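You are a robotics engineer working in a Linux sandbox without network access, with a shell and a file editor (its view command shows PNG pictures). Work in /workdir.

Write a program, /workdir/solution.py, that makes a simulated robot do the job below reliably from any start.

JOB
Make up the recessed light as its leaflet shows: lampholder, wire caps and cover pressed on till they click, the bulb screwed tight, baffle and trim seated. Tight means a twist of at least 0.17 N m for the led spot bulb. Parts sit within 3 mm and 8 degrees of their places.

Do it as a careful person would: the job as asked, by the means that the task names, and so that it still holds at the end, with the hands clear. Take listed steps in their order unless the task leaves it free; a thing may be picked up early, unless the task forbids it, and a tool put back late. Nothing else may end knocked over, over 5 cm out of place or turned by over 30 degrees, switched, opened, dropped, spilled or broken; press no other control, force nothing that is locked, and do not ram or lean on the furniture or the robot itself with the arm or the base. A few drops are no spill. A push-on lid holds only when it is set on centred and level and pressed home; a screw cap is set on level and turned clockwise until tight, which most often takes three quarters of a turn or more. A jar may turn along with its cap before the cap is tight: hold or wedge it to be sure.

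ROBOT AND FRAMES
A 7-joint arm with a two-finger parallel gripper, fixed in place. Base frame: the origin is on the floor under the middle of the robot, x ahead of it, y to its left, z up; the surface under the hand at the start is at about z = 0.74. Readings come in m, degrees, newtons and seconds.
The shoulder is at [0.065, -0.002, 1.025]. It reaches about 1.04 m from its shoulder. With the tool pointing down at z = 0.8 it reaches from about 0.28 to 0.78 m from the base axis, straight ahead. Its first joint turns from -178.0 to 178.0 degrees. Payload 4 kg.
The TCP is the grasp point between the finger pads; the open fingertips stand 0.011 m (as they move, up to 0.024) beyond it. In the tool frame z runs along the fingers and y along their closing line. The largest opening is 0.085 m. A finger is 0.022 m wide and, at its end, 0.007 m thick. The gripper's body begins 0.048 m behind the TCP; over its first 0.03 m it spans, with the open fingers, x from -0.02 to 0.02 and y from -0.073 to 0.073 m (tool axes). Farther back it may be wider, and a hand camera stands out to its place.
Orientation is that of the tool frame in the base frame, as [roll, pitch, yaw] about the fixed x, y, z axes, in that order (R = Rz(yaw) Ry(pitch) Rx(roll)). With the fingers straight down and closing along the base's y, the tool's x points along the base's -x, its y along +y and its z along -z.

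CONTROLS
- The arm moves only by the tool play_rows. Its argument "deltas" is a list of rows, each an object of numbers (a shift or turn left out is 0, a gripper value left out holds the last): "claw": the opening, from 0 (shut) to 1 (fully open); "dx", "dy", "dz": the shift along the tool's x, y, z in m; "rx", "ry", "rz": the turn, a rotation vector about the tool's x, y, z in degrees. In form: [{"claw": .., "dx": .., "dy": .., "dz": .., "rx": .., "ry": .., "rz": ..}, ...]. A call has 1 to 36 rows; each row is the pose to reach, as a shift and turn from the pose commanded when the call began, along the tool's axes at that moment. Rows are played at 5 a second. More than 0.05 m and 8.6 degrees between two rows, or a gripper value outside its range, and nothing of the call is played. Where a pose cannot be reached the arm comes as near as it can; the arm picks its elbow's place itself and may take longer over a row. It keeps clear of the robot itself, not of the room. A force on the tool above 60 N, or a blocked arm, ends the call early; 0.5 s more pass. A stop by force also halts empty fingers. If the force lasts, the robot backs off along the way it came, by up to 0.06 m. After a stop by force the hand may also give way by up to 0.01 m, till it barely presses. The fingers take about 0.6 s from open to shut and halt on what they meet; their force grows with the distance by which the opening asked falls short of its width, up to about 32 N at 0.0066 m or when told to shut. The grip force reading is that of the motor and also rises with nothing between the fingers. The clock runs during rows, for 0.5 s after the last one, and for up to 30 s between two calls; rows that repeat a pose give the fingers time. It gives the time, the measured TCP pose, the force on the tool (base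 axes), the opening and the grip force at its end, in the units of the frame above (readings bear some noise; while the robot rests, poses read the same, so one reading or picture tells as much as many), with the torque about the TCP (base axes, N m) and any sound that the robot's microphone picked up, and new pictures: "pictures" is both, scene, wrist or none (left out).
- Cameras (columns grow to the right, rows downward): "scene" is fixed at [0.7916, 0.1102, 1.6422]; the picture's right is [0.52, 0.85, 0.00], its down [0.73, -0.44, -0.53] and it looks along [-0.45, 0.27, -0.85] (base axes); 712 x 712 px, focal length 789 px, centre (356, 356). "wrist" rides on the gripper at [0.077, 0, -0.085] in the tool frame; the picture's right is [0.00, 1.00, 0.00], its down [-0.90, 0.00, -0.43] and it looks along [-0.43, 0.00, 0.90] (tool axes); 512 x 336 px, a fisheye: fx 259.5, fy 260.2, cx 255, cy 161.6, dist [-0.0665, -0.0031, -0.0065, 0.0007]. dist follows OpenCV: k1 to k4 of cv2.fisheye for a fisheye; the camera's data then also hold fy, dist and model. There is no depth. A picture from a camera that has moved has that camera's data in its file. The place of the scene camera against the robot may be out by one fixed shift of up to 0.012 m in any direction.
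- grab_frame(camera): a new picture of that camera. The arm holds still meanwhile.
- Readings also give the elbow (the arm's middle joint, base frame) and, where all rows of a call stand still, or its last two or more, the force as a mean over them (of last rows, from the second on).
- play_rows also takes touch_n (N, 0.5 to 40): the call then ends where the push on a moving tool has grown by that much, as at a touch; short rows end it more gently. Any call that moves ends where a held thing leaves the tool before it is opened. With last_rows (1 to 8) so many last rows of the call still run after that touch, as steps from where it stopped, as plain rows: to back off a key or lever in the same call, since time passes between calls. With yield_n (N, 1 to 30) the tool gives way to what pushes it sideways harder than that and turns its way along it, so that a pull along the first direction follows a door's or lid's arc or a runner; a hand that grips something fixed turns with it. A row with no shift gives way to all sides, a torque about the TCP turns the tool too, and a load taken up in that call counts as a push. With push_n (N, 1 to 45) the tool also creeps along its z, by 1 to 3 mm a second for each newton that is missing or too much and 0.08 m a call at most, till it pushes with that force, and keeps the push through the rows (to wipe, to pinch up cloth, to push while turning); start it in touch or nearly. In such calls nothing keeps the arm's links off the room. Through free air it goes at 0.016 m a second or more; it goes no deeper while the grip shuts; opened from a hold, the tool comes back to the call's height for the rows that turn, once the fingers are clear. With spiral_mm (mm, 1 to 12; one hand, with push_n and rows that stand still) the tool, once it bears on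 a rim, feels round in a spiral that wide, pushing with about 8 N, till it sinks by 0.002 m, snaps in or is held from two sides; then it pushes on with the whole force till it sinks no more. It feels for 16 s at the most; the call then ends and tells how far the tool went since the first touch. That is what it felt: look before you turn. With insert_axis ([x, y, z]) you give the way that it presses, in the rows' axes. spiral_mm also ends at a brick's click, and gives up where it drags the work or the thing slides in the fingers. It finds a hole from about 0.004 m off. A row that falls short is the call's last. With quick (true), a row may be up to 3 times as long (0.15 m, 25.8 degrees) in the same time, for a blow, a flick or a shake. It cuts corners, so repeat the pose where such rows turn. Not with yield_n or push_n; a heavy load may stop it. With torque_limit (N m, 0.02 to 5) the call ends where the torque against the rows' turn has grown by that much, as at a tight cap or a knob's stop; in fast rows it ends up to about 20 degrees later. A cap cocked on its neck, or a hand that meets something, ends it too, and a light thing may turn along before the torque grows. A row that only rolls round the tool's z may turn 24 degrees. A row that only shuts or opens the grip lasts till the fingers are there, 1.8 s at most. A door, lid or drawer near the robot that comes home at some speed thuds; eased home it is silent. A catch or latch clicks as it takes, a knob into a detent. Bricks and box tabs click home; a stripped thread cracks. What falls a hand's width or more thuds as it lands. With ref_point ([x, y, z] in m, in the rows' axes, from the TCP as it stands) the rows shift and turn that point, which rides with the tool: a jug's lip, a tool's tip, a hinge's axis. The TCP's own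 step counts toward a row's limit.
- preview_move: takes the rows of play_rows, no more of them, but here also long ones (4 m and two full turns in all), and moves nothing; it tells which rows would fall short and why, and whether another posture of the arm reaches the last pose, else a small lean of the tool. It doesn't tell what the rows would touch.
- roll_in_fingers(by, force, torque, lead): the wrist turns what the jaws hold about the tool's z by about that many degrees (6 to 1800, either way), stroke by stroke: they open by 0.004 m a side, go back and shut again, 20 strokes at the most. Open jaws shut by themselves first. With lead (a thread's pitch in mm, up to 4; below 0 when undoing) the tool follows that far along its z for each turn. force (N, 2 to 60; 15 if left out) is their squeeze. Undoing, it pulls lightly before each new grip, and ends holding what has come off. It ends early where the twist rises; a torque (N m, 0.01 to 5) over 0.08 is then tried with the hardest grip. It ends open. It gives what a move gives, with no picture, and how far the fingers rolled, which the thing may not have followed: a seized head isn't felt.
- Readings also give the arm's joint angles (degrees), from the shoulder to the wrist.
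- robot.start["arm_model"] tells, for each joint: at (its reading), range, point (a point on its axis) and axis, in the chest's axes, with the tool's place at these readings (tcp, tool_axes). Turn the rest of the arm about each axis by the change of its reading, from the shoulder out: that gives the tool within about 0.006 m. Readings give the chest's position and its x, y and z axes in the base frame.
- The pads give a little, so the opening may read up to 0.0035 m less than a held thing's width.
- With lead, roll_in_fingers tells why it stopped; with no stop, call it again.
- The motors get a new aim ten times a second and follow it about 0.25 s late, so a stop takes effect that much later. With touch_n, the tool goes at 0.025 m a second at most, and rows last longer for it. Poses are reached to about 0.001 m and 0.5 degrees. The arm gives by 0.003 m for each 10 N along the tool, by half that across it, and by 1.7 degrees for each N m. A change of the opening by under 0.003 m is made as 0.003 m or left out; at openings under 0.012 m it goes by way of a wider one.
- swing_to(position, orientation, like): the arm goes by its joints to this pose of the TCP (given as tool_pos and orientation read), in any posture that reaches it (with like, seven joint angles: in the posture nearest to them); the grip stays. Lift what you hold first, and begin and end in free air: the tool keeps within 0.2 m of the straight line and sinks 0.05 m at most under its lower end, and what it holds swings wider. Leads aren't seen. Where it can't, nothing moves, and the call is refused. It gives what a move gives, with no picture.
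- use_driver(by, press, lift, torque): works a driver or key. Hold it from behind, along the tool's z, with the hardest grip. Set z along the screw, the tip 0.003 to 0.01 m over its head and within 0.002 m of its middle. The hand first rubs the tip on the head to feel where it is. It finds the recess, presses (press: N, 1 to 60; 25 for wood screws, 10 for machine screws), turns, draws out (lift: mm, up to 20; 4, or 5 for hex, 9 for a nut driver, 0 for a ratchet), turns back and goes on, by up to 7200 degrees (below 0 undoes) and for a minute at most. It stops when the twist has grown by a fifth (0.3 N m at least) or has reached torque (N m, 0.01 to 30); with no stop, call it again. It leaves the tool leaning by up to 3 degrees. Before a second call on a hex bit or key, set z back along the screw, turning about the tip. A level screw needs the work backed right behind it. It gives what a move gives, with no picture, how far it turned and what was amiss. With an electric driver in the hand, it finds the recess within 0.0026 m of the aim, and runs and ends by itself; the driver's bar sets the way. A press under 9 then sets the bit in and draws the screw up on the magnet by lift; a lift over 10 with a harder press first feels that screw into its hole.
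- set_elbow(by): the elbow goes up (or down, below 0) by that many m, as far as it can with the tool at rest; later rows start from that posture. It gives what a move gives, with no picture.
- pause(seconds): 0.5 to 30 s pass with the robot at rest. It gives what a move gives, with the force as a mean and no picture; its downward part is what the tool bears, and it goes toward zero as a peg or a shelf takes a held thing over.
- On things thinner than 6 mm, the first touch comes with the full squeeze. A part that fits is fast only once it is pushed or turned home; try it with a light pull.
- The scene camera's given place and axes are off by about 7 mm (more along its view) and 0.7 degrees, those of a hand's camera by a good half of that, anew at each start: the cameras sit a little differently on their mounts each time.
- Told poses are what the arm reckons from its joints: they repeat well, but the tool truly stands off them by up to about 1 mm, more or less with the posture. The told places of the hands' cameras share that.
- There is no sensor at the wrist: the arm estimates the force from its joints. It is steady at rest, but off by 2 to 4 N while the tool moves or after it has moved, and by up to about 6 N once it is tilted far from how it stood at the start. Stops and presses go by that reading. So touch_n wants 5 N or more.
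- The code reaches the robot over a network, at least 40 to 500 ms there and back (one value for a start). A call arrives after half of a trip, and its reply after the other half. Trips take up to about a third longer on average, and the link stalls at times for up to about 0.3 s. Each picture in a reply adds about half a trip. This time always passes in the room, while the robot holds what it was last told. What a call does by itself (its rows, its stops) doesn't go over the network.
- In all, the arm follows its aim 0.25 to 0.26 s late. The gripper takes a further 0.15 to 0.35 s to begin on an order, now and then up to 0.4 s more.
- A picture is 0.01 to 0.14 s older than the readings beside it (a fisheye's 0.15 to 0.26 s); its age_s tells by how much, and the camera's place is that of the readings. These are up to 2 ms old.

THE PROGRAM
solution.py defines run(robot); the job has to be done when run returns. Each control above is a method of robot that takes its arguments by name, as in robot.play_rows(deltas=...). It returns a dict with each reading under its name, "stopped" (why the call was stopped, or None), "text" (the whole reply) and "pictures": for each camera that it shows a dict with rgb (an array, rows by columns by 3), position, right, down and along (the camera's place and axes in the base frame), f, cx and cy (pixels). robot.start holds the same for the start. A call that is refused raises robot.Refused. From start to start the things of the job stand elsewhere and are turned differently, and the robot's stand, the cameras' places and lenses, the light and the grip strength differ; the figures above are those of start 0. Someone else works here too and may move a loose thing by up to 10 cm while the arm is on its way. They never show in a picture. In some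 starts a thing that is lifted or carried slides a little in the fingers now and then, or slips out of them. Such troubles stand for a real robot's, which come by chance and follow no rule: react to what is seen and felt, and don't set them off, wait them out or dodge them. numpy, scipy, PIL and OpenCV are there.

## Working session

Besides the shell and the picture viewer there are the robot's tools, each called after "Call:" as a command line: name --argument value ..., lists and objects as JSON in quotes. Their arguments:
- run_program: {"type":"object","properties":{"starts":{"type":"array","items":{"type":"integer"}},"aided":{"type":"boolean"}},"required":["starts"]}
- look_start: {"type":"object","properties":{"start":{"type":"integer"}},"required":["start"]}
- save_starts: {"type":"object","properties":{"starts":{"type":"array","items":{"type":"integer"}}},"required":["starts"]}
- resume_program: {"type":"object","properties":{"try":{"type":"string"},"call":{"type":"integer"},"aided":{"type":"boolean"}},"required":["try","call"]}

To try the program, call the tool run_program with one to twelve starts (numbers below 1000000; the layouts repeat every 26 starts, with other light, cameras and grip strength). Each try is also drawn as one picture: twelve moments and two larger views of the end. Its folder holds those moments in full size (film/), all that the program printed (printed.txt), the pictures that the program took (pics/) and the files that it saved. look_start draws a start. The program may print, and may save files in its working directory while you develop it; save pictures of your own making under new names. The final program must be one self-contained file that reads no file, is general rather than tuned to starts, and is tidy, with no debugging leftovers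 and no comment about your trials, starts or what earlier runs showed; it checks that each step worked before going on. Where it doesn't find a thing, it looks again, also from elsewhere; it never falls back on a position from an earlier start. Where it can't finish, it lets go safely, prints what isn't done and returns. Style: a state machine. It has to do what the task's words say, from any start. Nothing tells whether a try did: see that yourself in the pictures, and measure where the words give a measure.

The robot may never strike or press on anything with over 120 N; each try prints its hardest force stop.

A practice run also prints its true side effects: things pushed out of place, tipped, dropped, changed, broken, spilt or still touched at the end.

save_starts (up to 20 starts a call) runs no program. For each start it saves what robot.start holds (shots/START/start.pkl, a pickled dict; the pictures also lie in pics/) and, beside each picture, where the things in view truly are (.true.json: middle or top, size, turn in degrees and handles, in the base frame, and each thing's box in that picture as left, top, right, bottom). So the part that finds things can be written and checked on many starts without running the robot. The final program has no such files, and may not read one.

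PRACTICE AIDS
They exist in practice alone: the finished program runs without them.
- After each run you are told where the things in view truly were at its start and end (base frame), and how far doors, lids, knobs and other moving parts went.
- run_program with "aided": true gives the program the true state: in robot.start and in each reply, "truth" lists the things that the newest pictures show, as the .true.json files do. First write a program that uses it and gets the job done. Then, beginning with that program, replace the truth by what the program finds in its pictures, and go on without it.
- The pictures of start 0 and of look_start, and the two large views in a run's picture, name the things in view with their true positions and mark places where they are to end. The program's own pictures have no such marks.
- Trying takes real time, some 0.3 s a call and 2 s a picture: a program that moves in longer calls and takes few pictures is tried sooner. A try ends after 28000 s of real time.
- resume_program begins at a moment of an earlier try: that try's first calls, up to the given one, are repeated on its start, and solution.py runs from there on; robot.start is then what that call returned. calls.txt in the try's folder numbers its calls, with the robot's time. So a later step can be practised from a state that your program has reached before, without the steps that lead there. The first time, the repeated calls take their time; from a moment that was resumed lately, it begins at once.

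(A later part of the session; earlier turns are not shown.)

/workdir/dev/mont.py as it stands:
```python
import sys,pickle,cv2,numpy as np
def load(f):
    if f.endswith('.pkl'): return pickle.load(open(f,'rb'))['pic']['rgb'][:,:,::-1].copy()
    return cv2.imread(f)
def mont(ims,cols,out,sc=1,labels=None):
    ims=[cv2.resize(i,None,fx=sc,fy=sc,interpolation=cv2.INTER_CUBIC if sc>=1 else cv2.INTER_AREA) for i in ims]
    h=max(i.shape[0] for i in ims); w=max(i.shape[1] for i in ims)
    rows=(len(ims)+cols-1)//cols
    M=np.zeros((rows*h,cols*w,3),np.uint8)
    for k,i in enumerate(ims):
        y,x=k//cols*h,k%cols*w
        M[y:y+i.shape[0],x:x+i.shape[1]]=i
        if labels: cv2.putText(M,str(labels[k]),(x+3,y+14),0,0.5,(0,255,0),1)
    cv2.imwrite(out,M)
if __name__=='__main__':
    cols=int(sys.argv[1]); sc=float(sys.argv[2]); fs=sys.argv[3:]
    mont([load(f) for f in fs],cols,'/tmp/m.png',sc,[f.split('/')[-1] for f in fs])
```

View /tmp/m1.png

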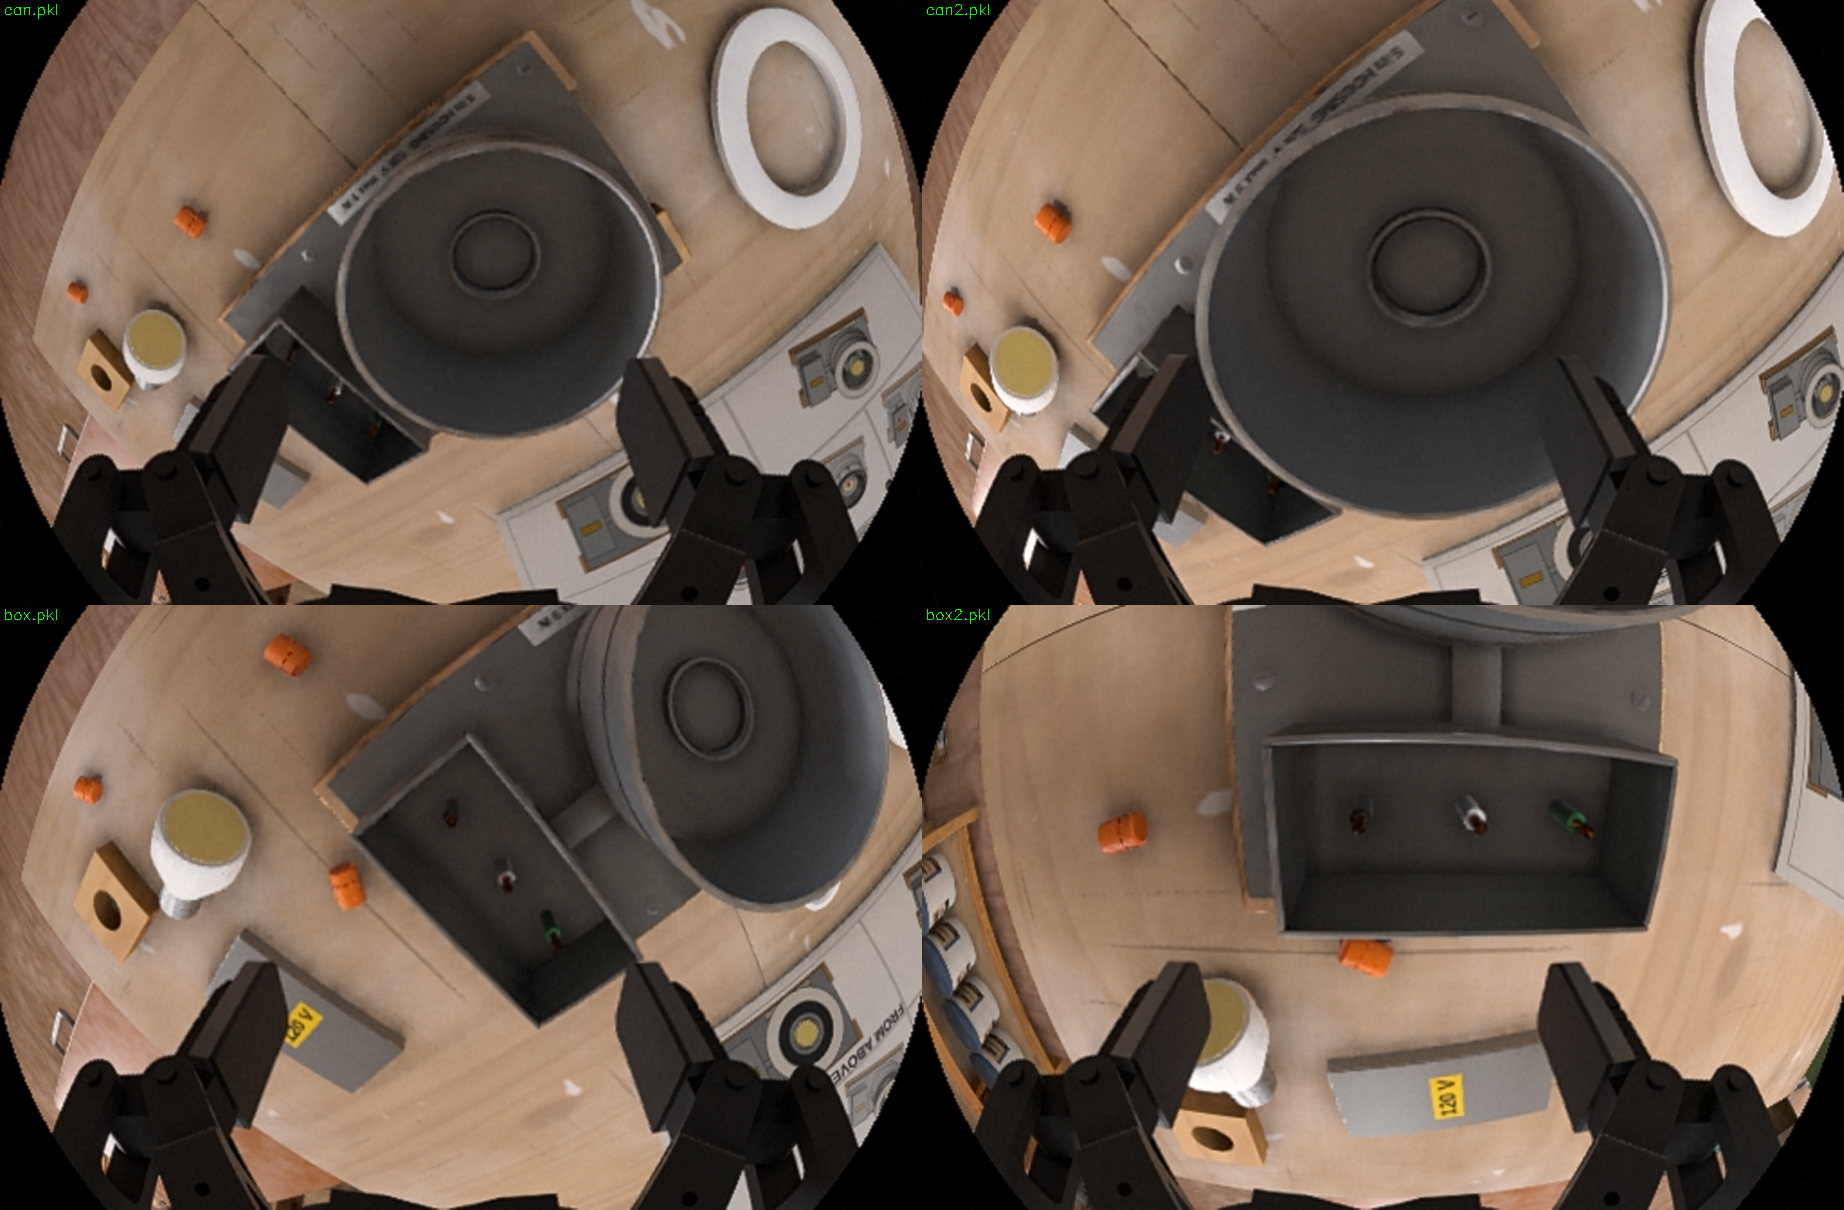

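View /tmp/m.png

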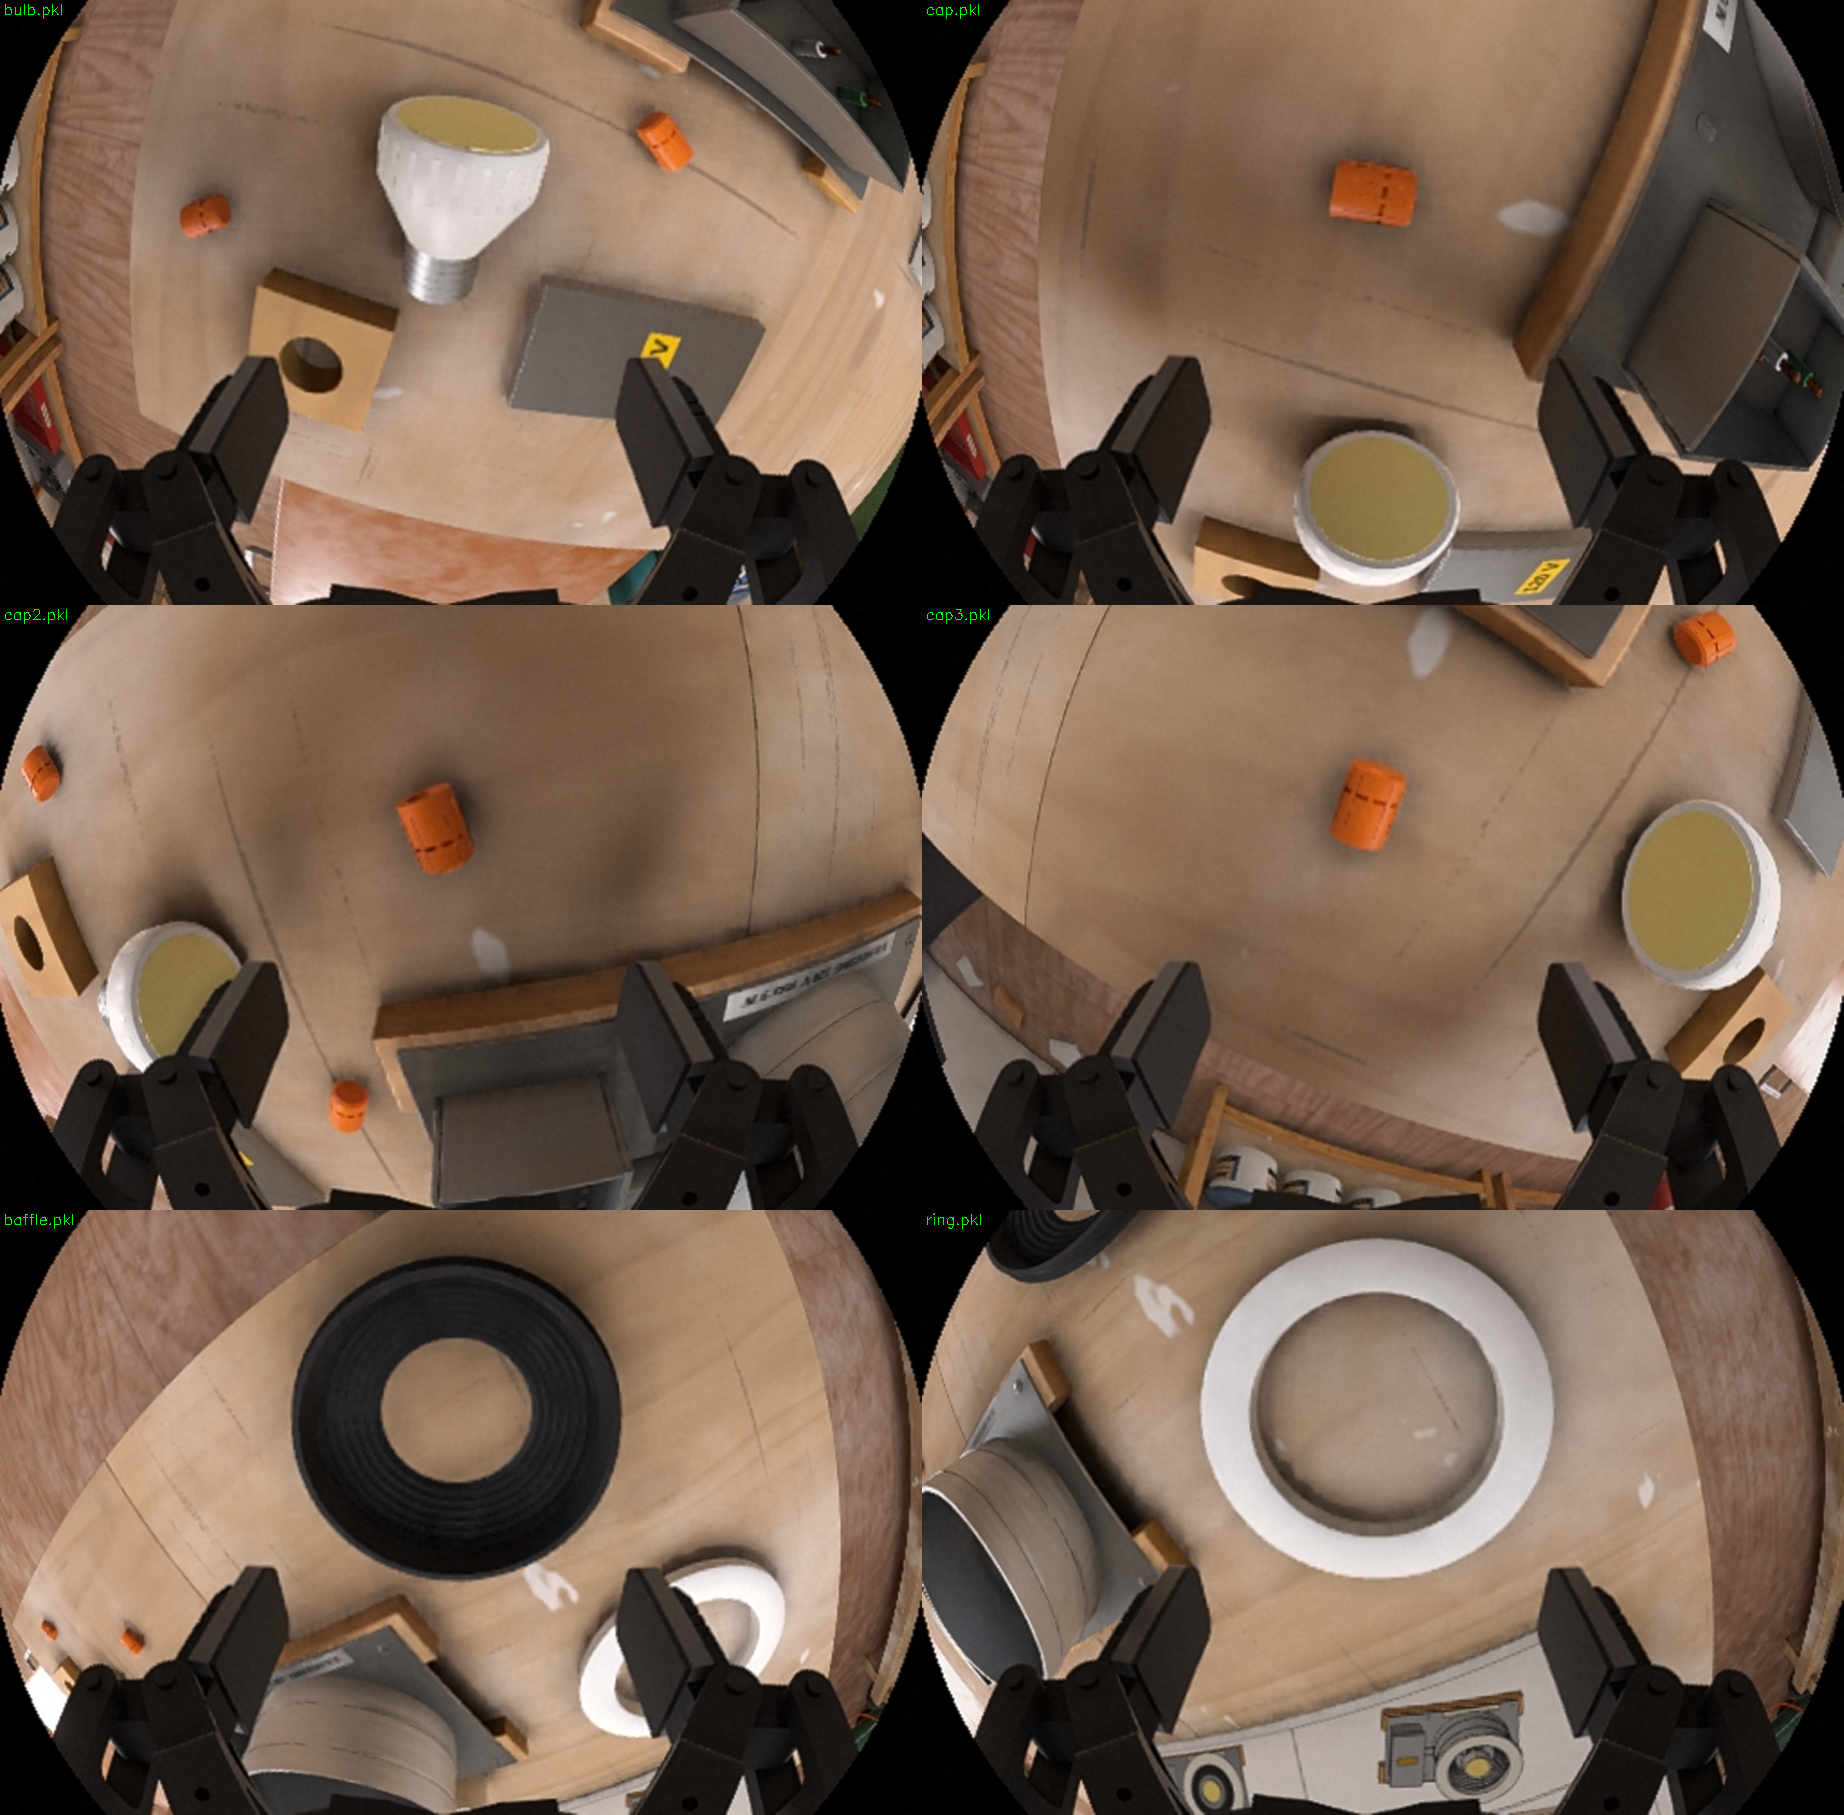

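```bash
cd /workdir; cat > /tmp/a.py <<'EOF'
import pickle,json,numpy as np
for i in range(26):
    s=pickle.load(open(f'shots/{i}/start.pkl','rb')); c=s['pictures']['scene']
    hit=c['position']+c['along']*(0.74-c['position'][2])/c['along'][2]
    t=json.load(open(f'shots/{i}/pics/000_scene.true.json'))['things']
    P=np.array([x['centre'][:2] for x in t if 'leaflet' not in x['name']])
    az=np.degrees(np.arctan2(P[:,1],P[:,0]-0.06)); r=np.hypot(P[:,0]-0.06,P[:,1])
    print(i,hit[:2].round(2),'az %.0f r %.2f'%(np.degrees(np.arctan2(hit[1],hit[0]-.06)),np.hypot(hit[0]-.06,hit[1])),'| things az %.0f..%.0f r %.2f..%.2f'%(az.min(),az.max(),r.min(),r.max()),'maxd %.2f'%np.linalg.norm(P-hit[:2],axis=1).max())
EOF
python3 /tmp/a.py
python3 - <<'EOF'
import cv2,numpy as np
import sys; sys.path.insert(0,'/workdir/dev')
from mont import *
ims=[]
for i,(x,y,w) in {0:(150,0,230),1:(120,130,250),2:(460,0,230),3:(480,300,230),17:(170,80,260),24:(150,0,200)}.items():
    im=cv2.imread(f'/workdir/shots/{i}/pics/000_scene.png')[y:y+w,x:x+w]
    im=(255*(im/255.)**0.6).astype(np.uint8)
    ims.append(cv2.resize(im,(560,560),interpolation=cv2.INTER_CUBIC))
mont(ims,3,'/tmp/m.png')
EOF
```

```text
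0 [0.31 0.4 ] az 58 r 0.48 | things az 30..82 r 0.40..0.78 maxd 0.34
1 [0.4  0.46] az 53 r 0.57 | things az 8..75 r 0.42..0.70 maxd 0.43
2 [0.45 0.51] az 53 r 0.64 | things az 30..81 r 0.41..0.78 maxd 0.30
3 [0.44 0.43] az 49 r 0.57 | things az 27..75 r 0.46..0.82 maxd 0.32
4 [0.4  0.39] az 48 r 0.52 | things az 5..67 r 0.41..0.72 maxd 0.39
5 [0.45 0.45] az 49 r 0.59 | things az 9..77 r 0.43..0.82 maxd 0.40
6 [0.46 0.36] az 42 r 0.54 | things az 7..62 r 0.23..0.80 maxd 0.38
7 [0.57 0.06] az 7 r 0.52 | things az -9..45 r 0.39..0.77 maxd 0.38
8 [0.22 0.52] az 73 r 0.55 | things az 24..88 r 0.39..0.75 maxd 0.45
9 [0.26 0.51] az 68 r 0.55 | things az 25..88 r 0.40..0.78 maxd 0.40
10 [0.38 0.43] az 53 r 0.54 | things az 13..71 r 0.49..0.77 maxd 0.36
11 [0.32 0.5 ] az 62 r 0.57 | things az 23..75 r 0.41..0.74 maxd 0.46
12 [0.34 0.48] az 60 r 0.56 | things az 9..78 r 0.44..0.79 maxd 0.46
13 [0.32 0.67] az 69 r 0.72 | things az 34..89 r 0.45..0.82 maxd 0.43
14 [0.32 0.5 ] az 63 r 0.56 | things az 18..89 r 0.39..0.68 maxd 0.40
15 [ 0.55 -0.19] az -22 r 0.52 | things az -51..23 r 0.39..0.68 maxd 0.37
16 [0.36 0.42] az 54 r 0.52 | things az 8..66 r 0.39..0.74 maxd 0.43
17 [0.3  0.51] az 65 r 0.56 | things az 25..81 r 0.39..0.69 maxd 0.40
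18 [0.51 0.43] az 43 r 0.62 | things az 15..80 r 0.45..0.80 maxd 0.42
19 [0.44 0.33] az 41 r 0.50 | things az 5..55 r 0.39..0.74 maxd 0.38
20 [0.2 0.5] az 74 r 0.52 | things az 26..95 r 0.41..0.74 maxd 0.40
21 [0.29 0.57] az 68 r 0.61 | things az 34..90 r 0.49..0.82 maxd 0.38
22 [0.52 0.37] az 39 r 0.59 | things az 15..69 r 0.42..0.73 maxd 0.32
23 [0.52 0.37] az 39 r 0.59 | things az -13..55 r 0.34..0.66 maxd 0.49
24 [0.46 0.29] az 36 r 0.49 | things az -12..48 r 0.37..0.78 maxd 0.46
25 [0.46 0.29] az 36 r 0.49 | things az 24..78 r 0.37..0.68 maxd 0.37
```

View /tmp/m.png

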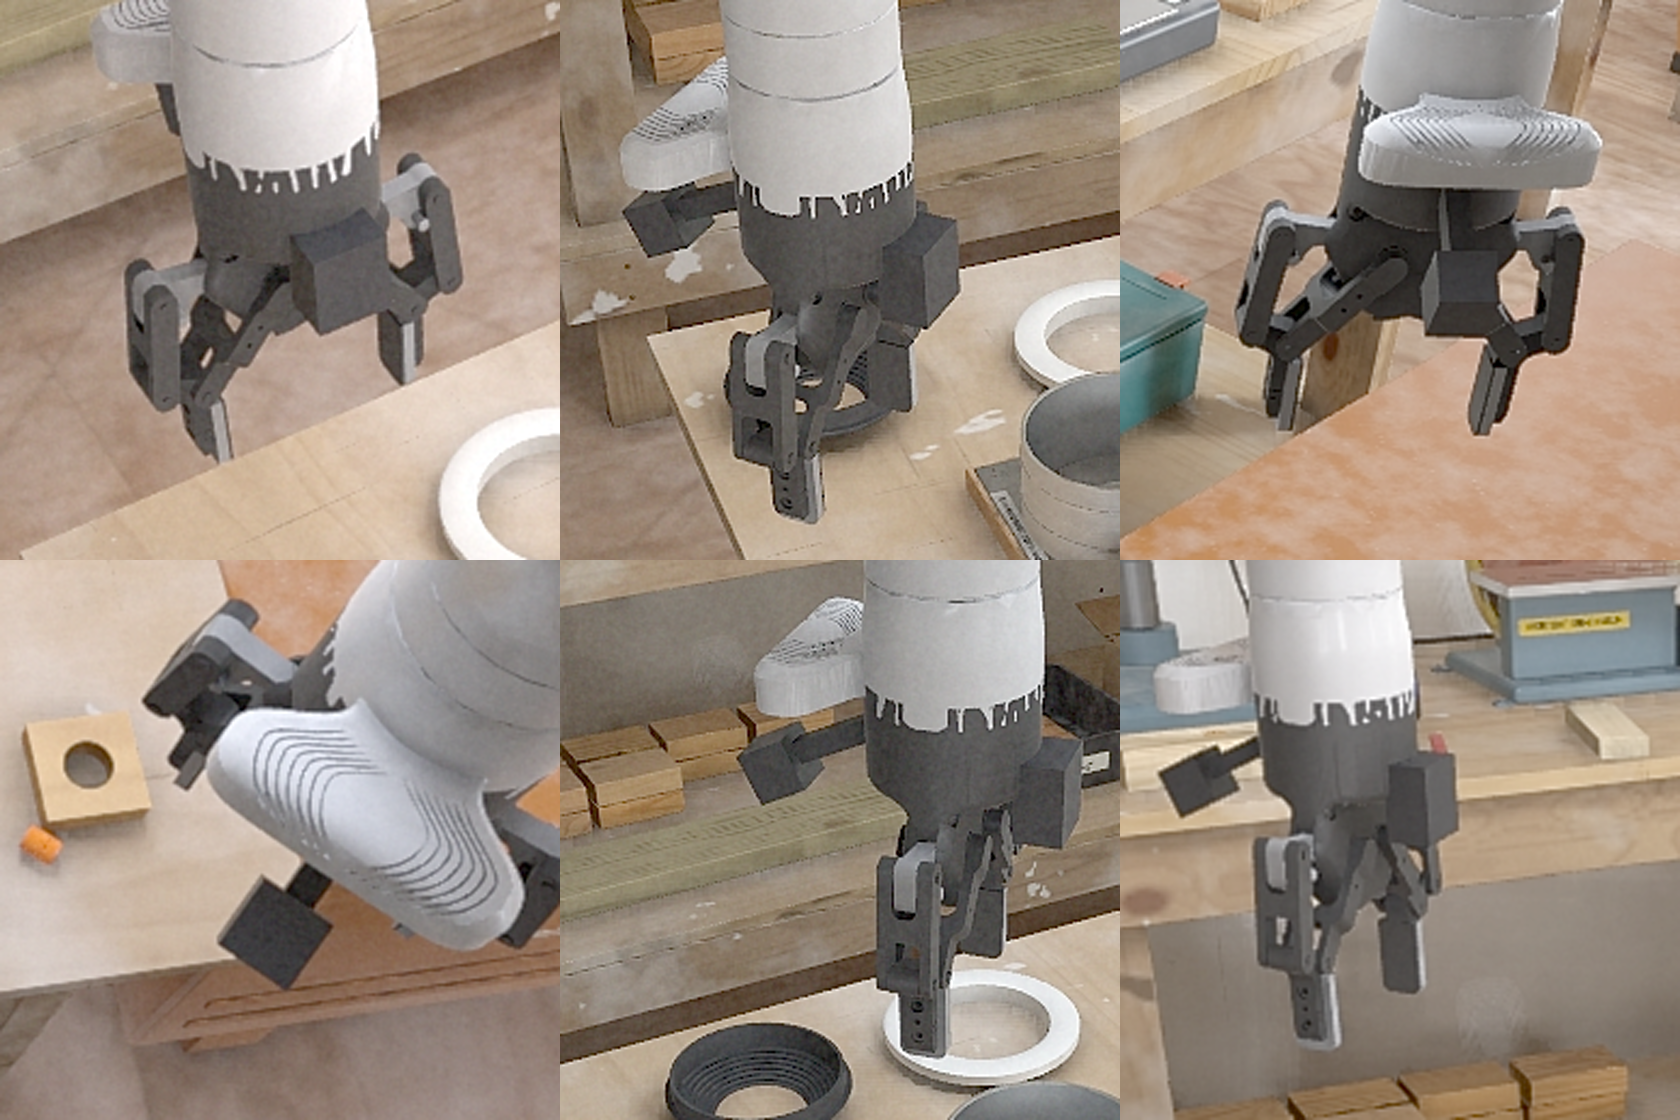

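```bash
cd /workdir; cat > dev/p1_geom.py <<'EOF'
import cv2
import numpy as np
from scipy.optimize import least_squares
from scipy.spatial.transform import Rotation

UP = np.array([0.0, 0.0, 1.0])
TABLE = 0.74


# ---------------------------------------------------------------- geometry

def unit(v):
    v = np.asarray(v, float)
    return v / np.maximum(np.linalg.norm(v, axis=-1, keepdims=True), 1e-12)


def heading(deg):
    a = np.radians(deg)
    return np.stack([np.cos(a), np.sin(a), 0 * a], axis=-1)


def bearing(v):
    return float(np.degrees(np.arctan2(v[1], v[0])))


def wrap(deg, period=360.0):
    return (deg + period / 2) % period - period / 2


def at_height(p, z):
    return np.array([p[0], p[1], z])


def turn(rotvec_deg):
    return Rotation.from_rotvec(np.asarray(rotvec_deg, float), degrees=True).as_matrix()


def angle_between(a, b):
    return float(np.degrees(np.arccos(np.clip(unit(a) @ unit(b), -1, 1))))


def tool_down(yaw, pitch=0.0):
    """Fingers down, camera side toward yaw; pitch > 0 swings the fingers toward the camera side."""
    x = heading(yaw)
    return np.column_stack([x, np.cross(-UP, x), -UP]) @ turn([0, pitch, 0])


class Kinematics:
    """The arm's joint chain, for choosing poses and postures that it can hold."""

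    def __init__(self, start):
        model = start["arm_model"]
        chest, axes = np.array(start["chest position"]), np.array(start["chest axes"]).T
        self.rest = np.array(model["at"])
        self.range = np.array(model["range"])
        self.points = chest + np.array(model["point"]) @ axes.T
        self.axes = unit(np.array(model["axis"]) @ axes.T)
        self.tcp = chest + axes @ np.array(model["tcp"])
        self.tool = axes @ np.array(model["tool_axes"]).T
        self.foot = at_height(self.points[0], 0.0)

    def forward(self, q):
        """Tool poses, joint points and joint axes for a batch of postures."""
        R = np.tile(np.eye(3), (len(q), 1, 1))
        t = np.zeros((len(q), 3))
        points, axes = [], []
        for j, (point, axis) in enumerate(zip(self.points, self.axes)):
            points.append(R @ point + t)
            axes.append(R @ axis)
            a = np.radians(q[:, j] - self.rest[j])[:, None, None]
            K = np.cross(np.eye(3), axis)
            R = R @ (np.eye(3) + np.sin(a) * K + (1 - np.cos(a)) * (K @ K))
            t = points[-1] - R @ point
        return R @ self.tcp + t, R @ self.tool, np.stack(points, 1), np.stack(axes, 1)

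    def descend(self, q, p, R, steps, elbow_up):
        """Damped least squares from the postures q; gives the postures and whether they arrive."""
        q = q.copy()
        for step in range(steps + 1):
            tcp, tool, points, axes = self.forward(q)
            twist = Rotation.from_matrix(R @ tool.transpose(0, 2, 1)).as_rotvec()
            error = np.hstack([p - tcp, 0.3 * twist])
            if step == steps:
                return q, np.linalg.norm(error, axis=1) < 0.002
            J = np.concatenate([np.cross(axes, tcp[:, None] - points), 0.3 * axes], 2).transpose(0, 2, 1)
            if elbow_up:
                J[:, :, 2] = 0
            Jt = J.transpose(0, 2, 1)
            dq = np.degrees(Jt @ np.linalg.solve(J @ Jt + 2e-4 * np.eye(6), error[..., None]))[..., 0]
            q += dq / np.maximum(1, np.abs(dq).max(1, keepdims=True) / 25)

    def postures(self, p, R):
        """The best elbow-up posture for each pose, and its margin in degrees (below 0: out of reach)."""
        p, R = np.reshape(p, (-1, 3)), np.reshape(R, (-1, 3, 3))
        wrist = p - 0.31 * R[:, :, 2] - self.foot
        reach, rise = np.hypot(wrist[:, 0], wrist[:, 1]), wrist[:, 2] - self.points[1, 2]
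        upper, fore = (np.linalg.norm(self.points[k + 2] - self.points[k]) for k in (1, 3))
        span = np.hypot(reach, rise)
        bend = np.arccos(np.clip((span ** 2 - upper ** 2 - fore ** 2) / (2 * upper * fore), -1, 0.99))
        lean = np.arctan2(reach, rise) - np.arctan2(fore * np.sin(bend), upper + fore * np.cos(bend))
        swivel = np.arctan2(wrist[:, 1], wrist[:, 0]) + np.arcsin(np.minimum(0.02 / reach, 1))
        q = np.degrees(np.column_stack([swivel, lean, 0 * lean, bend, np.zeros((len(p), 3))]))
        straight = self.forward(q)[1]
        a, b, c = Rotation.from_matrix(straight.transpose(0, 2, 1) @ R).as_euler("ZYZ", degrees=True).T
        both = np.vstack([np.column_stack([q[:, :4], -a + flip, sign * -b, -c + flip])
                          for flip, sign in ((0, 1), (180, -1))])
        both, arrived = self.descend(both, np.vstack([p, p]), np.vstack([R, R]), 7, True)
        both = wrap(both)
        margin = np.where(arrived, self.margin(both), -99.0)
        best = np.argmax((np.minimum(margin, 25) - 0.02 * np.abs(both[:, 4])).reshape(2, -1), axis=0)
        pick = best * len(p) + np.arange(len(p))
        return both[pick], margin[pick]

    def margin(self, q):
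        """Degrees left to the nearest joint limit or straight wrist."""
        limits = np.minimum(q - self.range[:, 0], self.range[:, 1] - q).min(1)
        return np.minimum(limits, np.abs(q[:, 5]))
EOF
cat > /tmp/a.py <<'EOF'
import pickle,time,sys
sys.path.insert(0,'dev')
from p1_geom import *
s=pickle.load(open('shots/0/start.pkl','rb'))
K=Kinematics(s)
for i in range(26):
    t=pickle.load(open(f'shots/{i}/start.pkl','rb'))
    p,R,_,_=K.forward(np.array([t['joint angles']]))
    if i<5: print(np.round((p[0]-t['tool_pos'])*1000,1), np.round(R[0],3).ravel())
# check wrist euler convention
q=np.array([[30,40,0,70,0,0,0.],[30,40,0,70,20,0,0],[30,40,0,70,0,20,0],[30,40,0,70,0,0,20],[30,40,0,70,20,30,40]])
R=K.forward(q)[1]
for r in R: print(Rotation.from_matrix(R[0].T@r).as_rotvec(degrees=True).round(1),Rotation.from_matrix(R[0].T@r).as_euler('ZYZ',degrees=True).round(1))
EOF
python3 /tmp/a.py 2>&1 | grep -v Warn
```

```text
[-0.  -0.2 -0.1] [-1.     0.002 -0.     0.002  1.     0.     0.     0.    -1.   ]
[-0.2 -0.   0.3] [-1.     0.001  0.002  0.001  1.    -0.001 -0.002 -0.001 -1.   ]
[ 0.   0.8 -0.1] [-1.     0.002  0.001  0.002  1.     0.002 -0.001  0.002 -1.   ]
[ 0.1  0.2 -0.4] [-1.    -0.001 -0.001 -0.001  1.    -0.001  0.001 -0.001 -1.   ]
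[-0.4  0.6  0.6] [-1.    -0.002  0.001 -0.002  1.     0.002 -0.001  0.002 -1.   ]
[ 0. -0.  0.] [0. 0. 0.]
[ -0.   0. -20.] [ 18.9   0.  -38.9]
[  0. -20.  -0.] [-180.   20.  180.]
[  0.  -0. -20.] [-20.   0.   0.]
[  5.5 -30.9 -58.6] [160.  30. 140.]
```

```bash
cd /workdir; cat > dev/p2_view.py <<'EOF'


# ---------------------------------------------------------------- pictures

CAMERA_AT = np.array([0.077, 0.0, -0.085])
CAMERA_LEAN = 25.5


class View:
    """One picture of the hand camera. `mount` is the small turn and shift that corrects its told pose."""

    def __init__(self, picture, mount):
        self.rgb = picture["rgb"].astype(np.float32)
        self.told_at = np.array(picture["position"])
        u, _, vt = np.linalg.svd(np.column_stack([picture[k] for k in ("right", "down", "along")]))
        self.told_axes = u @ vt
        self.focal = np.array([picture["f"], picture["fy"]])
        self.centre = np.array([picture["cx"], picture["cy"]])
        self.dist = np.array(picture["dist"])
        self.mount = mount

    def pose(self):
        return self.told_at + self.told_axes @ self.mount[3:], self.told_axes @ turn(self.mount[:3])

    def bend(self, theta):
        return theta * np.polyval([*self.dist[::-1], 1.0], theta ** 2)

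    def project(self, points):
        at, axes = self.pose()
        c = (points - at) @ axes
        r = np.maximum(np.hypot(c[..., 0], c[..., 1]), 1e-9)
        theta = np.minimum(np.arctan2(r, c[..., 2]), 1.3)
        return c[..., :2] * (self.bend(theta) / r)[..., None] * self.focal + self.centre

    def rays(self, pixels):
        d = (np.asarray(pixels, float) - self.centre) / self.focal
        r = np.maximum(np.linalg.norm(d, axis=-1), 1e-9)
        table = np.linspace(0, 1.3, 500)
        theta = np.interp(r, self.bend(table), table)
        c = np.concatenate([d * (np.sin(theta) / r)[..., None], np.cos(theta)[..., None]], axis=-1)
        return c @ self.pose()[1].T

    def on_plane(self, pixels, z):
        at, rays = self.pose()[0], self.rays(pixels)
        return at + rays * ((z - at[2]) / np.minimum(rays[..., 2], -1e-3))[..., None]
EOF
cat > dev/p3_arm.py <<'EOF'


class Arm:
    def __init__(self, robot):
        self.robot = robot
        self.kin = Kinematics(robot.start)
        self.mount = np.zeros(6)
        self.note(robot.start)

    def note(self, reply):
        self.reply = reply
        self.p = np.array(reply["tool_pos"])
        self.R = Rotation.from_euler("xyz", reply["orientation"], degrees=True).as_matrix()
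        LOG(reply)
        return reply

    def rows(self, p, R, step, turn_step=8.0):
        shift = self.R.T @ (p - self.p)
        twist = Rotation.from_matrix(self.R.T @ R).as_rotvec(degrees=True)
        n = max(1, int(np.ceil(max(np.linalg.norm(shift) / step, np.linalg.norm(twist) / turn_step))))
        return [dict(zip(("dx", "dy", "dz", "rx", "ry", "rz"), map(float, np.r_[shift, twist] * k / n)))
                for k in range(1, n + 1)]

    def line(self, p, R=None, step=0.03, claw=None, **options):
        R = self.R if R is None else R
        while True:
            rows = self.rows(np.asarray(p, float), R, step)
            if claw is not None:
                rows[0]["claw"] = claw
            self.note(self.robot.play_rows(deltas=rows[:36], **options))
            if len(rows) <= 36 or self.reply["stopped"]:
                return self.reply

    def fine(self, p, R):
        for _ in range(3):
            self.line(p, R, 0.02)
            if np.linalg.norm(self.p - p) < 0.0004 and Rotation.from_matrix(self.R.T @ R).magnitude() < 0.004:
                break

    def swing(self, p, R):
        q, margin = self.kin.postures(p, R)
        return self.note(self.robot.swing_to(position=[float(v) for v in p],
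                         orientation=[float(v) for v in Rotation.from_matrix(R).as_euler("xyz", degrees=True)],
                         like=[float(v) for v in q[0]]))

    def grip(self, width):
        return self.note(self.robot.play_rows(deltas=[{"claw": float(np.clip(width / 0.085, 0, 1))}]))

    def look(self, name="", camera="wrist"):
        reply = self.robot.grab_frame(camera=camera)
        SAVE(name, reply, self)
        return View(reply["pictures"][camera], self.mount) if camera == "wrist" else None


def viewpoint(target, distance, yaw, pitch=0.0, aim=12.0):
    """Tool pose that shows target at that distance, `aim` degrees above the picture's middle."""
    R = tool_down(yaw, pitch)
    a = np.radians(CAMERA_LEAN - aim)
    return target - R @ (CAMERA_AT + distance * np.array([-np.sin(a), 0, np.cos(a)])), R
EOF
cat > dev/dbg.py <<'EOF'


import pickle as _pk
_n = [0]
def LOG(reply, tag=""):
    keep = [l for l in reply["text"].split("\n") if not l.startswith(("chest", "elbow", "joints allow"))]
    open("log.txt", "a").write(tag + " | ".join(keep) + "\n")
def NOTE(*a):
    open("log.txt", "a").write("## " + " ".join(str(x) for x in a) + "\n")
def SAVE(name, reply, arm):
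    _n[0] += 1
    pic = list(reply["pictures"].values())[0]
    f = f"v{_n[0]:03d}_{name}.pkl"
    NOTE("pic", f)
    _pk.dump(dict(pic=pic, p=arm.p, R=arm.R, mount=arm.mount.copy(), width=arm.reply["grip_width"], truth=reply.get("truth")), open(f, "wb"))
EOF
cat > dev/x1.py <<'EOF'

def run(robot):
    a=Arm(robot)
    c=robot.start['pictures']['scene']
    hit=c['position']+c['along']*(TABLE-c['position'][2])/c['along'][2]
    az=bearing(hit-a.kin.foot)
    offs=[-39,-13,13] 
    if bearing(a.p-a.kin.foot)>az-13: offs=offs[::-1]
    a.line(at_height(a.p,max(a.p[2],1.09)))
    for o in offs:
        p,R=viewpoint(a.kin.foot+0.5*heading(az+o)+TABLE*UP,0.46,az+o,CAMERA_LEAN,0)
        a.swing(p,R); a.look('survey')
EOF
cat dev/p1_geom.py dev/p2_view.py dev/p3_arm.py dev/dbg.py dev/x1.py > solution.py
```

```text
(no output)
```

Call:
run_program --starts '[0,6]' --aided true

```text
start 0: the program ran to its end; ended at 13 s after 7 calls; force stops 0; side effects: none; picture: runs/004_start0/film.png
truly, at the start (base frame, m): light baffle middle [0.198, 0.374, 0.758], turned -52.0 degrees; light trim ring middle [0.145, 0.576, 0.749], turned -8.0 degrees; porcelain lampholder middle [0.341, 0.632, 0.759], turned -124.0 degrees; led spot bulb middle [0.597, 0.422, 0.76], turned 10.0 degrees; push-on wire cap middle [0.544, 0.486, 0.747], turned -115.0 degrees; push-on wire cap middle [0.489, 0.387, 0.747], turned 100.0 degrees; push-on wire cap middle [0.632, 0.329, 0.747], turned 121.0 degrees; splice cover middle [0.633, 0.527, 0.745], turned -171.0 degrees
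truly, at the end (base frame, m): light baffle middle [0.198, 0.374, 0.758], turned -52.0 degrees; light trim ring middle [0.145, 0.576, 0.749], turned -8.0 degrees; porcelain lampholder middle [0.341, 0.632, 0.759], turned -124.0 degrees; led spot bulb middle [0.597, 0.422, 0.76], turned 10.0 degrees; push-on wire cap middle [0.544, 0.486, 0.747], turned -115.0 degrees; push-on wire cap middle [0.489, 0.387, 0.747], turned 100.0 degrees; push-on wire cap middle [0.632, 0.329, 0.747], turned 121.0 degrees; splice cover middle [0.633, 0.527, 0.745], turned -171.0 degrees

start 6: the program ran to its end; ended at 14 s after 7 calls; force stops 0; side effects: none; picture: runs/004_start6/film.png
truly, at the start (base frame, m): light baffle middle [0.32, 0.488, 0.758], turned 178.0 degrees; light trim ring middle [0.554, 0.627, 0.749], turned -166.0 degrees; porcelain lampholder middle [0.569, 0.266, 0.759], turned -13.0 degrees; led spot bulb middle [0.284, 0.029, 0.76], turned 85.0 degrees; push-on wire cap middle [0.404, 0.204, 0.747], turned 41.0 degrees; push-on wire cap middle [0.283, 0.346, 0.747], turned -7.0 degrees; push-on wire cap middle [0.561, 0.371, 0.747], turned -59.0 degrees; splice cover middle [0.501, 0.094, 0.745], turned -28.0 degrees
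truly, at the end (base frame, m): light baffle middle [0.32, 0.488, 0.758], turned 178.0 degrees; light trim ring middle [0.554, 0.627, 0.749], turned -166.0 degrees; porcelain lampholder middle [0.569, 0.266, 0.759], turned -13.0 degrees; led spot bulb middle [0.284, 0.029, 0.76], turned 85.0 degrees; push-on wire cap middle [0.404, 0.204, 0.747], turned 41.0 degrees; push-on wire cap middle [0.283, 0.346, 0.747], turned -7.0 degrees; push-on wire cap middle [0.561, 0.371, 0.747], turned -59.0 degrees; splice cover middle [0.501, 0.094, 0.745], turned -28.0 degrees
```

```bash
cd /workdir; cat runs/004_start0/log.txt; python3 dev/mont.py 3 1.2 runs/004_start0/v*.pkl runs/004_start6/v*.pkl
```

```text
t: 0.0 | tool_pos: [0.2263, 0.3768, 1.0163] | orientation: [-180.0, 0.0, 180.0] | force: [0.0, 0.0, 0.0] | torque: [0.0, 0.0, 0.0] | grip_width: 0.0851 | grip_force: 0.0 | joint angles: [64.6, 15.9, -1.8, 93.4, 0.5, 70.7, 113.4]
t: 1.3 | tool_pos: [0.2262, 0.3764, 1.0904] | orientation: [179.9, 0.0, 180.0] | force: [-1.0, 0.1, 1.3] | torque: [-0.04, -0.1, 0.06] | grip_width: 0.0851 | grip_force: 0.1 | joint angles: [63.9, 13.6, -2.7, 82.6, 0.7, 83.7, 113.3]
t: 7.8 | tool_pos: [0.2145, 0.4409, 1.0904] | orientation: [180.0, -25.4, 70.9] | force: [0.3, 1.0, 1.8] | torque: [-0.08, -0.17, 0.06] | grip_width: 0.0851 | grip_force: 0.1 | joint angles: [73.3, 3.9, 3.2, 99.9, -0.7, 50.8, 1.0]
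## pic v001_survey.pkl
t: 10.3 | tool_pos: [0.3914, 0.3287, 1.0901] | orientation: [-179.9, -25.4, 44.6] | force: [-2.8, 1.7, 1.9] | torque: [-0.31, -0.31, -0.13] | grip_width: 0.0851 | grip_force: 0.1 | joint angles: [47.4, 3.8, 3.1, 100.0, -0.6, 50.8, 0.6]
## pic v002_survey.pkl
t: 12.6 | tool_pos: [0.5022, 0.15, 1.09] | orientation: [179.9, -25.7, 18.9] | force: [-0.5, 0.1, 0.7] | torque: [0.05, -0.01, -0.04] | grip_width: 0.0851 | grip_force: 0.0 | joint angles: [22.1, 3.7, 3.8, 100.2, -0.5, 50.4, 0.8]
## pic v003_survey.pkl
```

View /tmp/m.png

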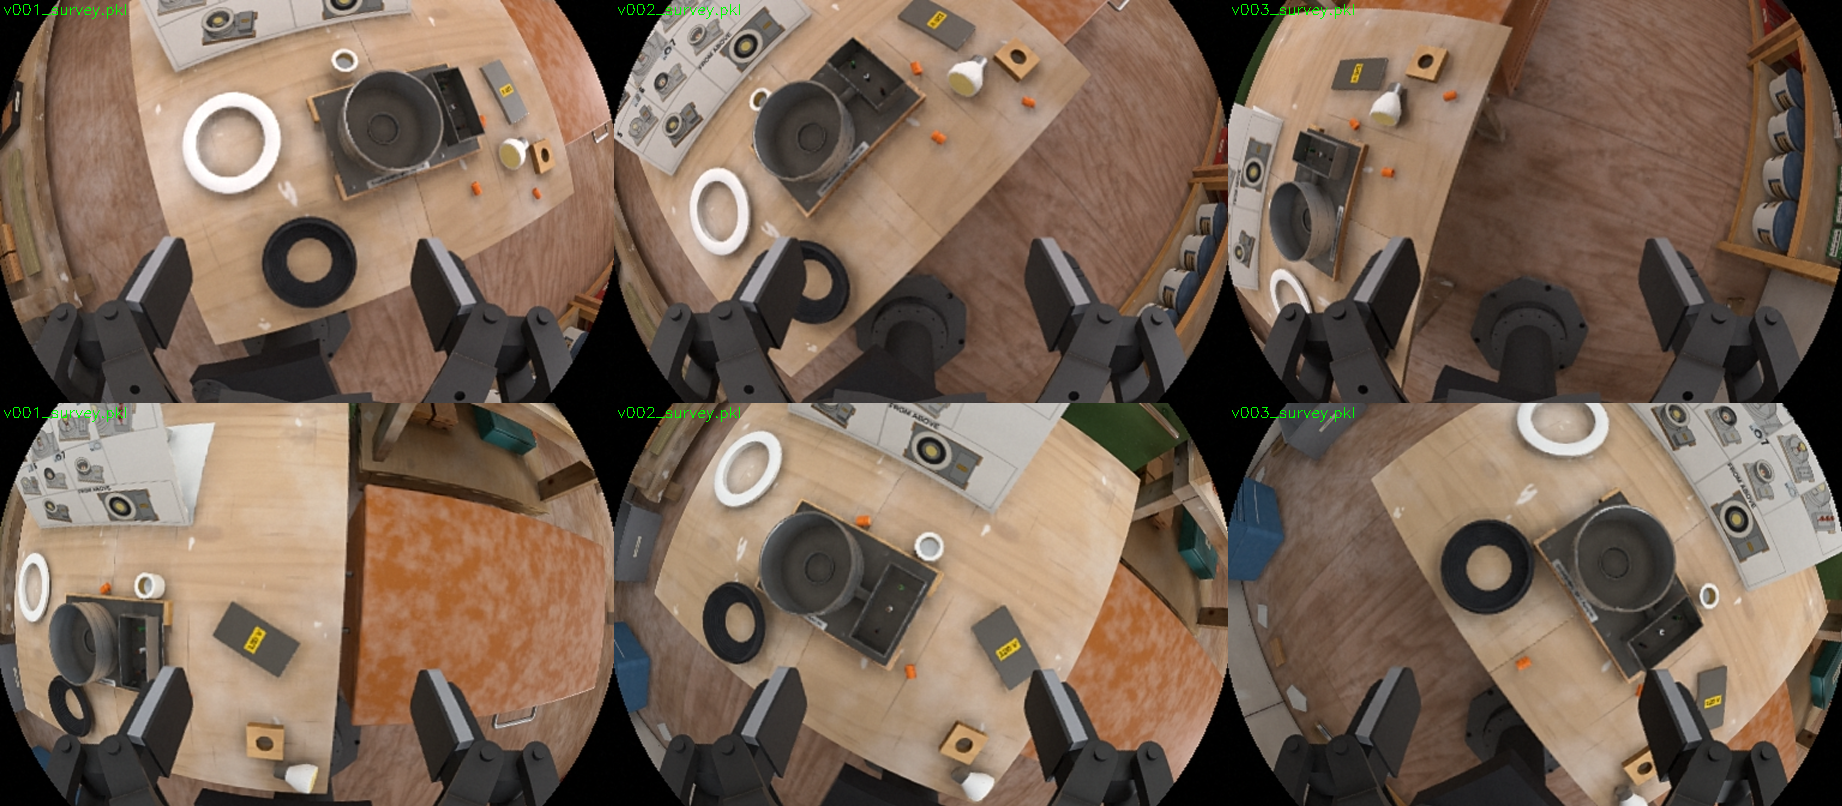

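```bash
cd /workdir; cat > dev/lib.py <<'EOF'
import pickle,glob,sys,os
_D=os.path.dirname(__file__)
for _f in ('p1_geom.py','p2_view.py'): exec(open(f'{_D}/{_f}').read())
from mont import mont
np.set_printoptions(precision=4,suppress=True,linewidth=160)
def loadv(f,mount=None):
    d=pickle.load(open(f,'rb')); v=View(d['pic'],d.get('mount',np.zeros(6)).copy() if mount is None else mount); v.d=d; v.name=os.path.basename(f); return v
def ortho(v,c,half,z,res,grid=None):
    g=np.arange(-half,half,res); X,Y=np.meshgrid(c[0]+g,c[1]-g)
    uv=v.project(np.stack([X,Y,0*X+z],-1)).astype(np.float32)
    im=np.clip(cv2.remap(v.rgb,uv[...,0],uv[...,1],cv2.INTER_CUBIC),0,255).astype(np.uint8)[:,:,::-1].copy()
    if grid:
        for k in np.arange(np.ceil((c[0]-half)/grid),(c[0]+half)/grid):
            x=int((k*grid-c[0]+half)/res); im[::4,x%im.shape[1]]=(255,255,0); cv2.putText(im,f'{k*grid:.2f}',(x,im.shape[0]-4),0,0.35,(255,0,0))
        for k in np.arange(np.ceil((c[1]-half)/grid),(c[1]+half)/grid):
            y=int((c[1]+half-k*grid)/res); im[y%im.shape[0],::4]=(255,255,0); cv2.putText(im,f'{k*grid:.2f}',(0,y),0,0.35,(255,0,0))
    return im
def bgr(v,gamma=1): return (255*(np.clip(v.rgb,0,255)/255)**gamma).astype(np.uint8)[:,:,::-1].copy()
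EOF
cat > /tmp/a.py <<'EOF'
import sys; sys.path.insert(0,'dev')
from lib import *
v=loadv('runs/003_start0/can.pkl'); w=loadv('runs/003_start0/box2.pkl'); b=loadv('runs/003_start0/bulb.pkl')
mont([ortho(v,(0.37,0.52),0.15,0.76,0.0005,0.05),ortho(w,(0.47,0.52),0.15,0.795,0.0005,0.05),ortho(b,(0.62,0.42),0.15,0.762,0.0005,0.05)],3,'/tmp/m.png')
EOF
python3 /tmp/a.py
```

```text
(no output)
```

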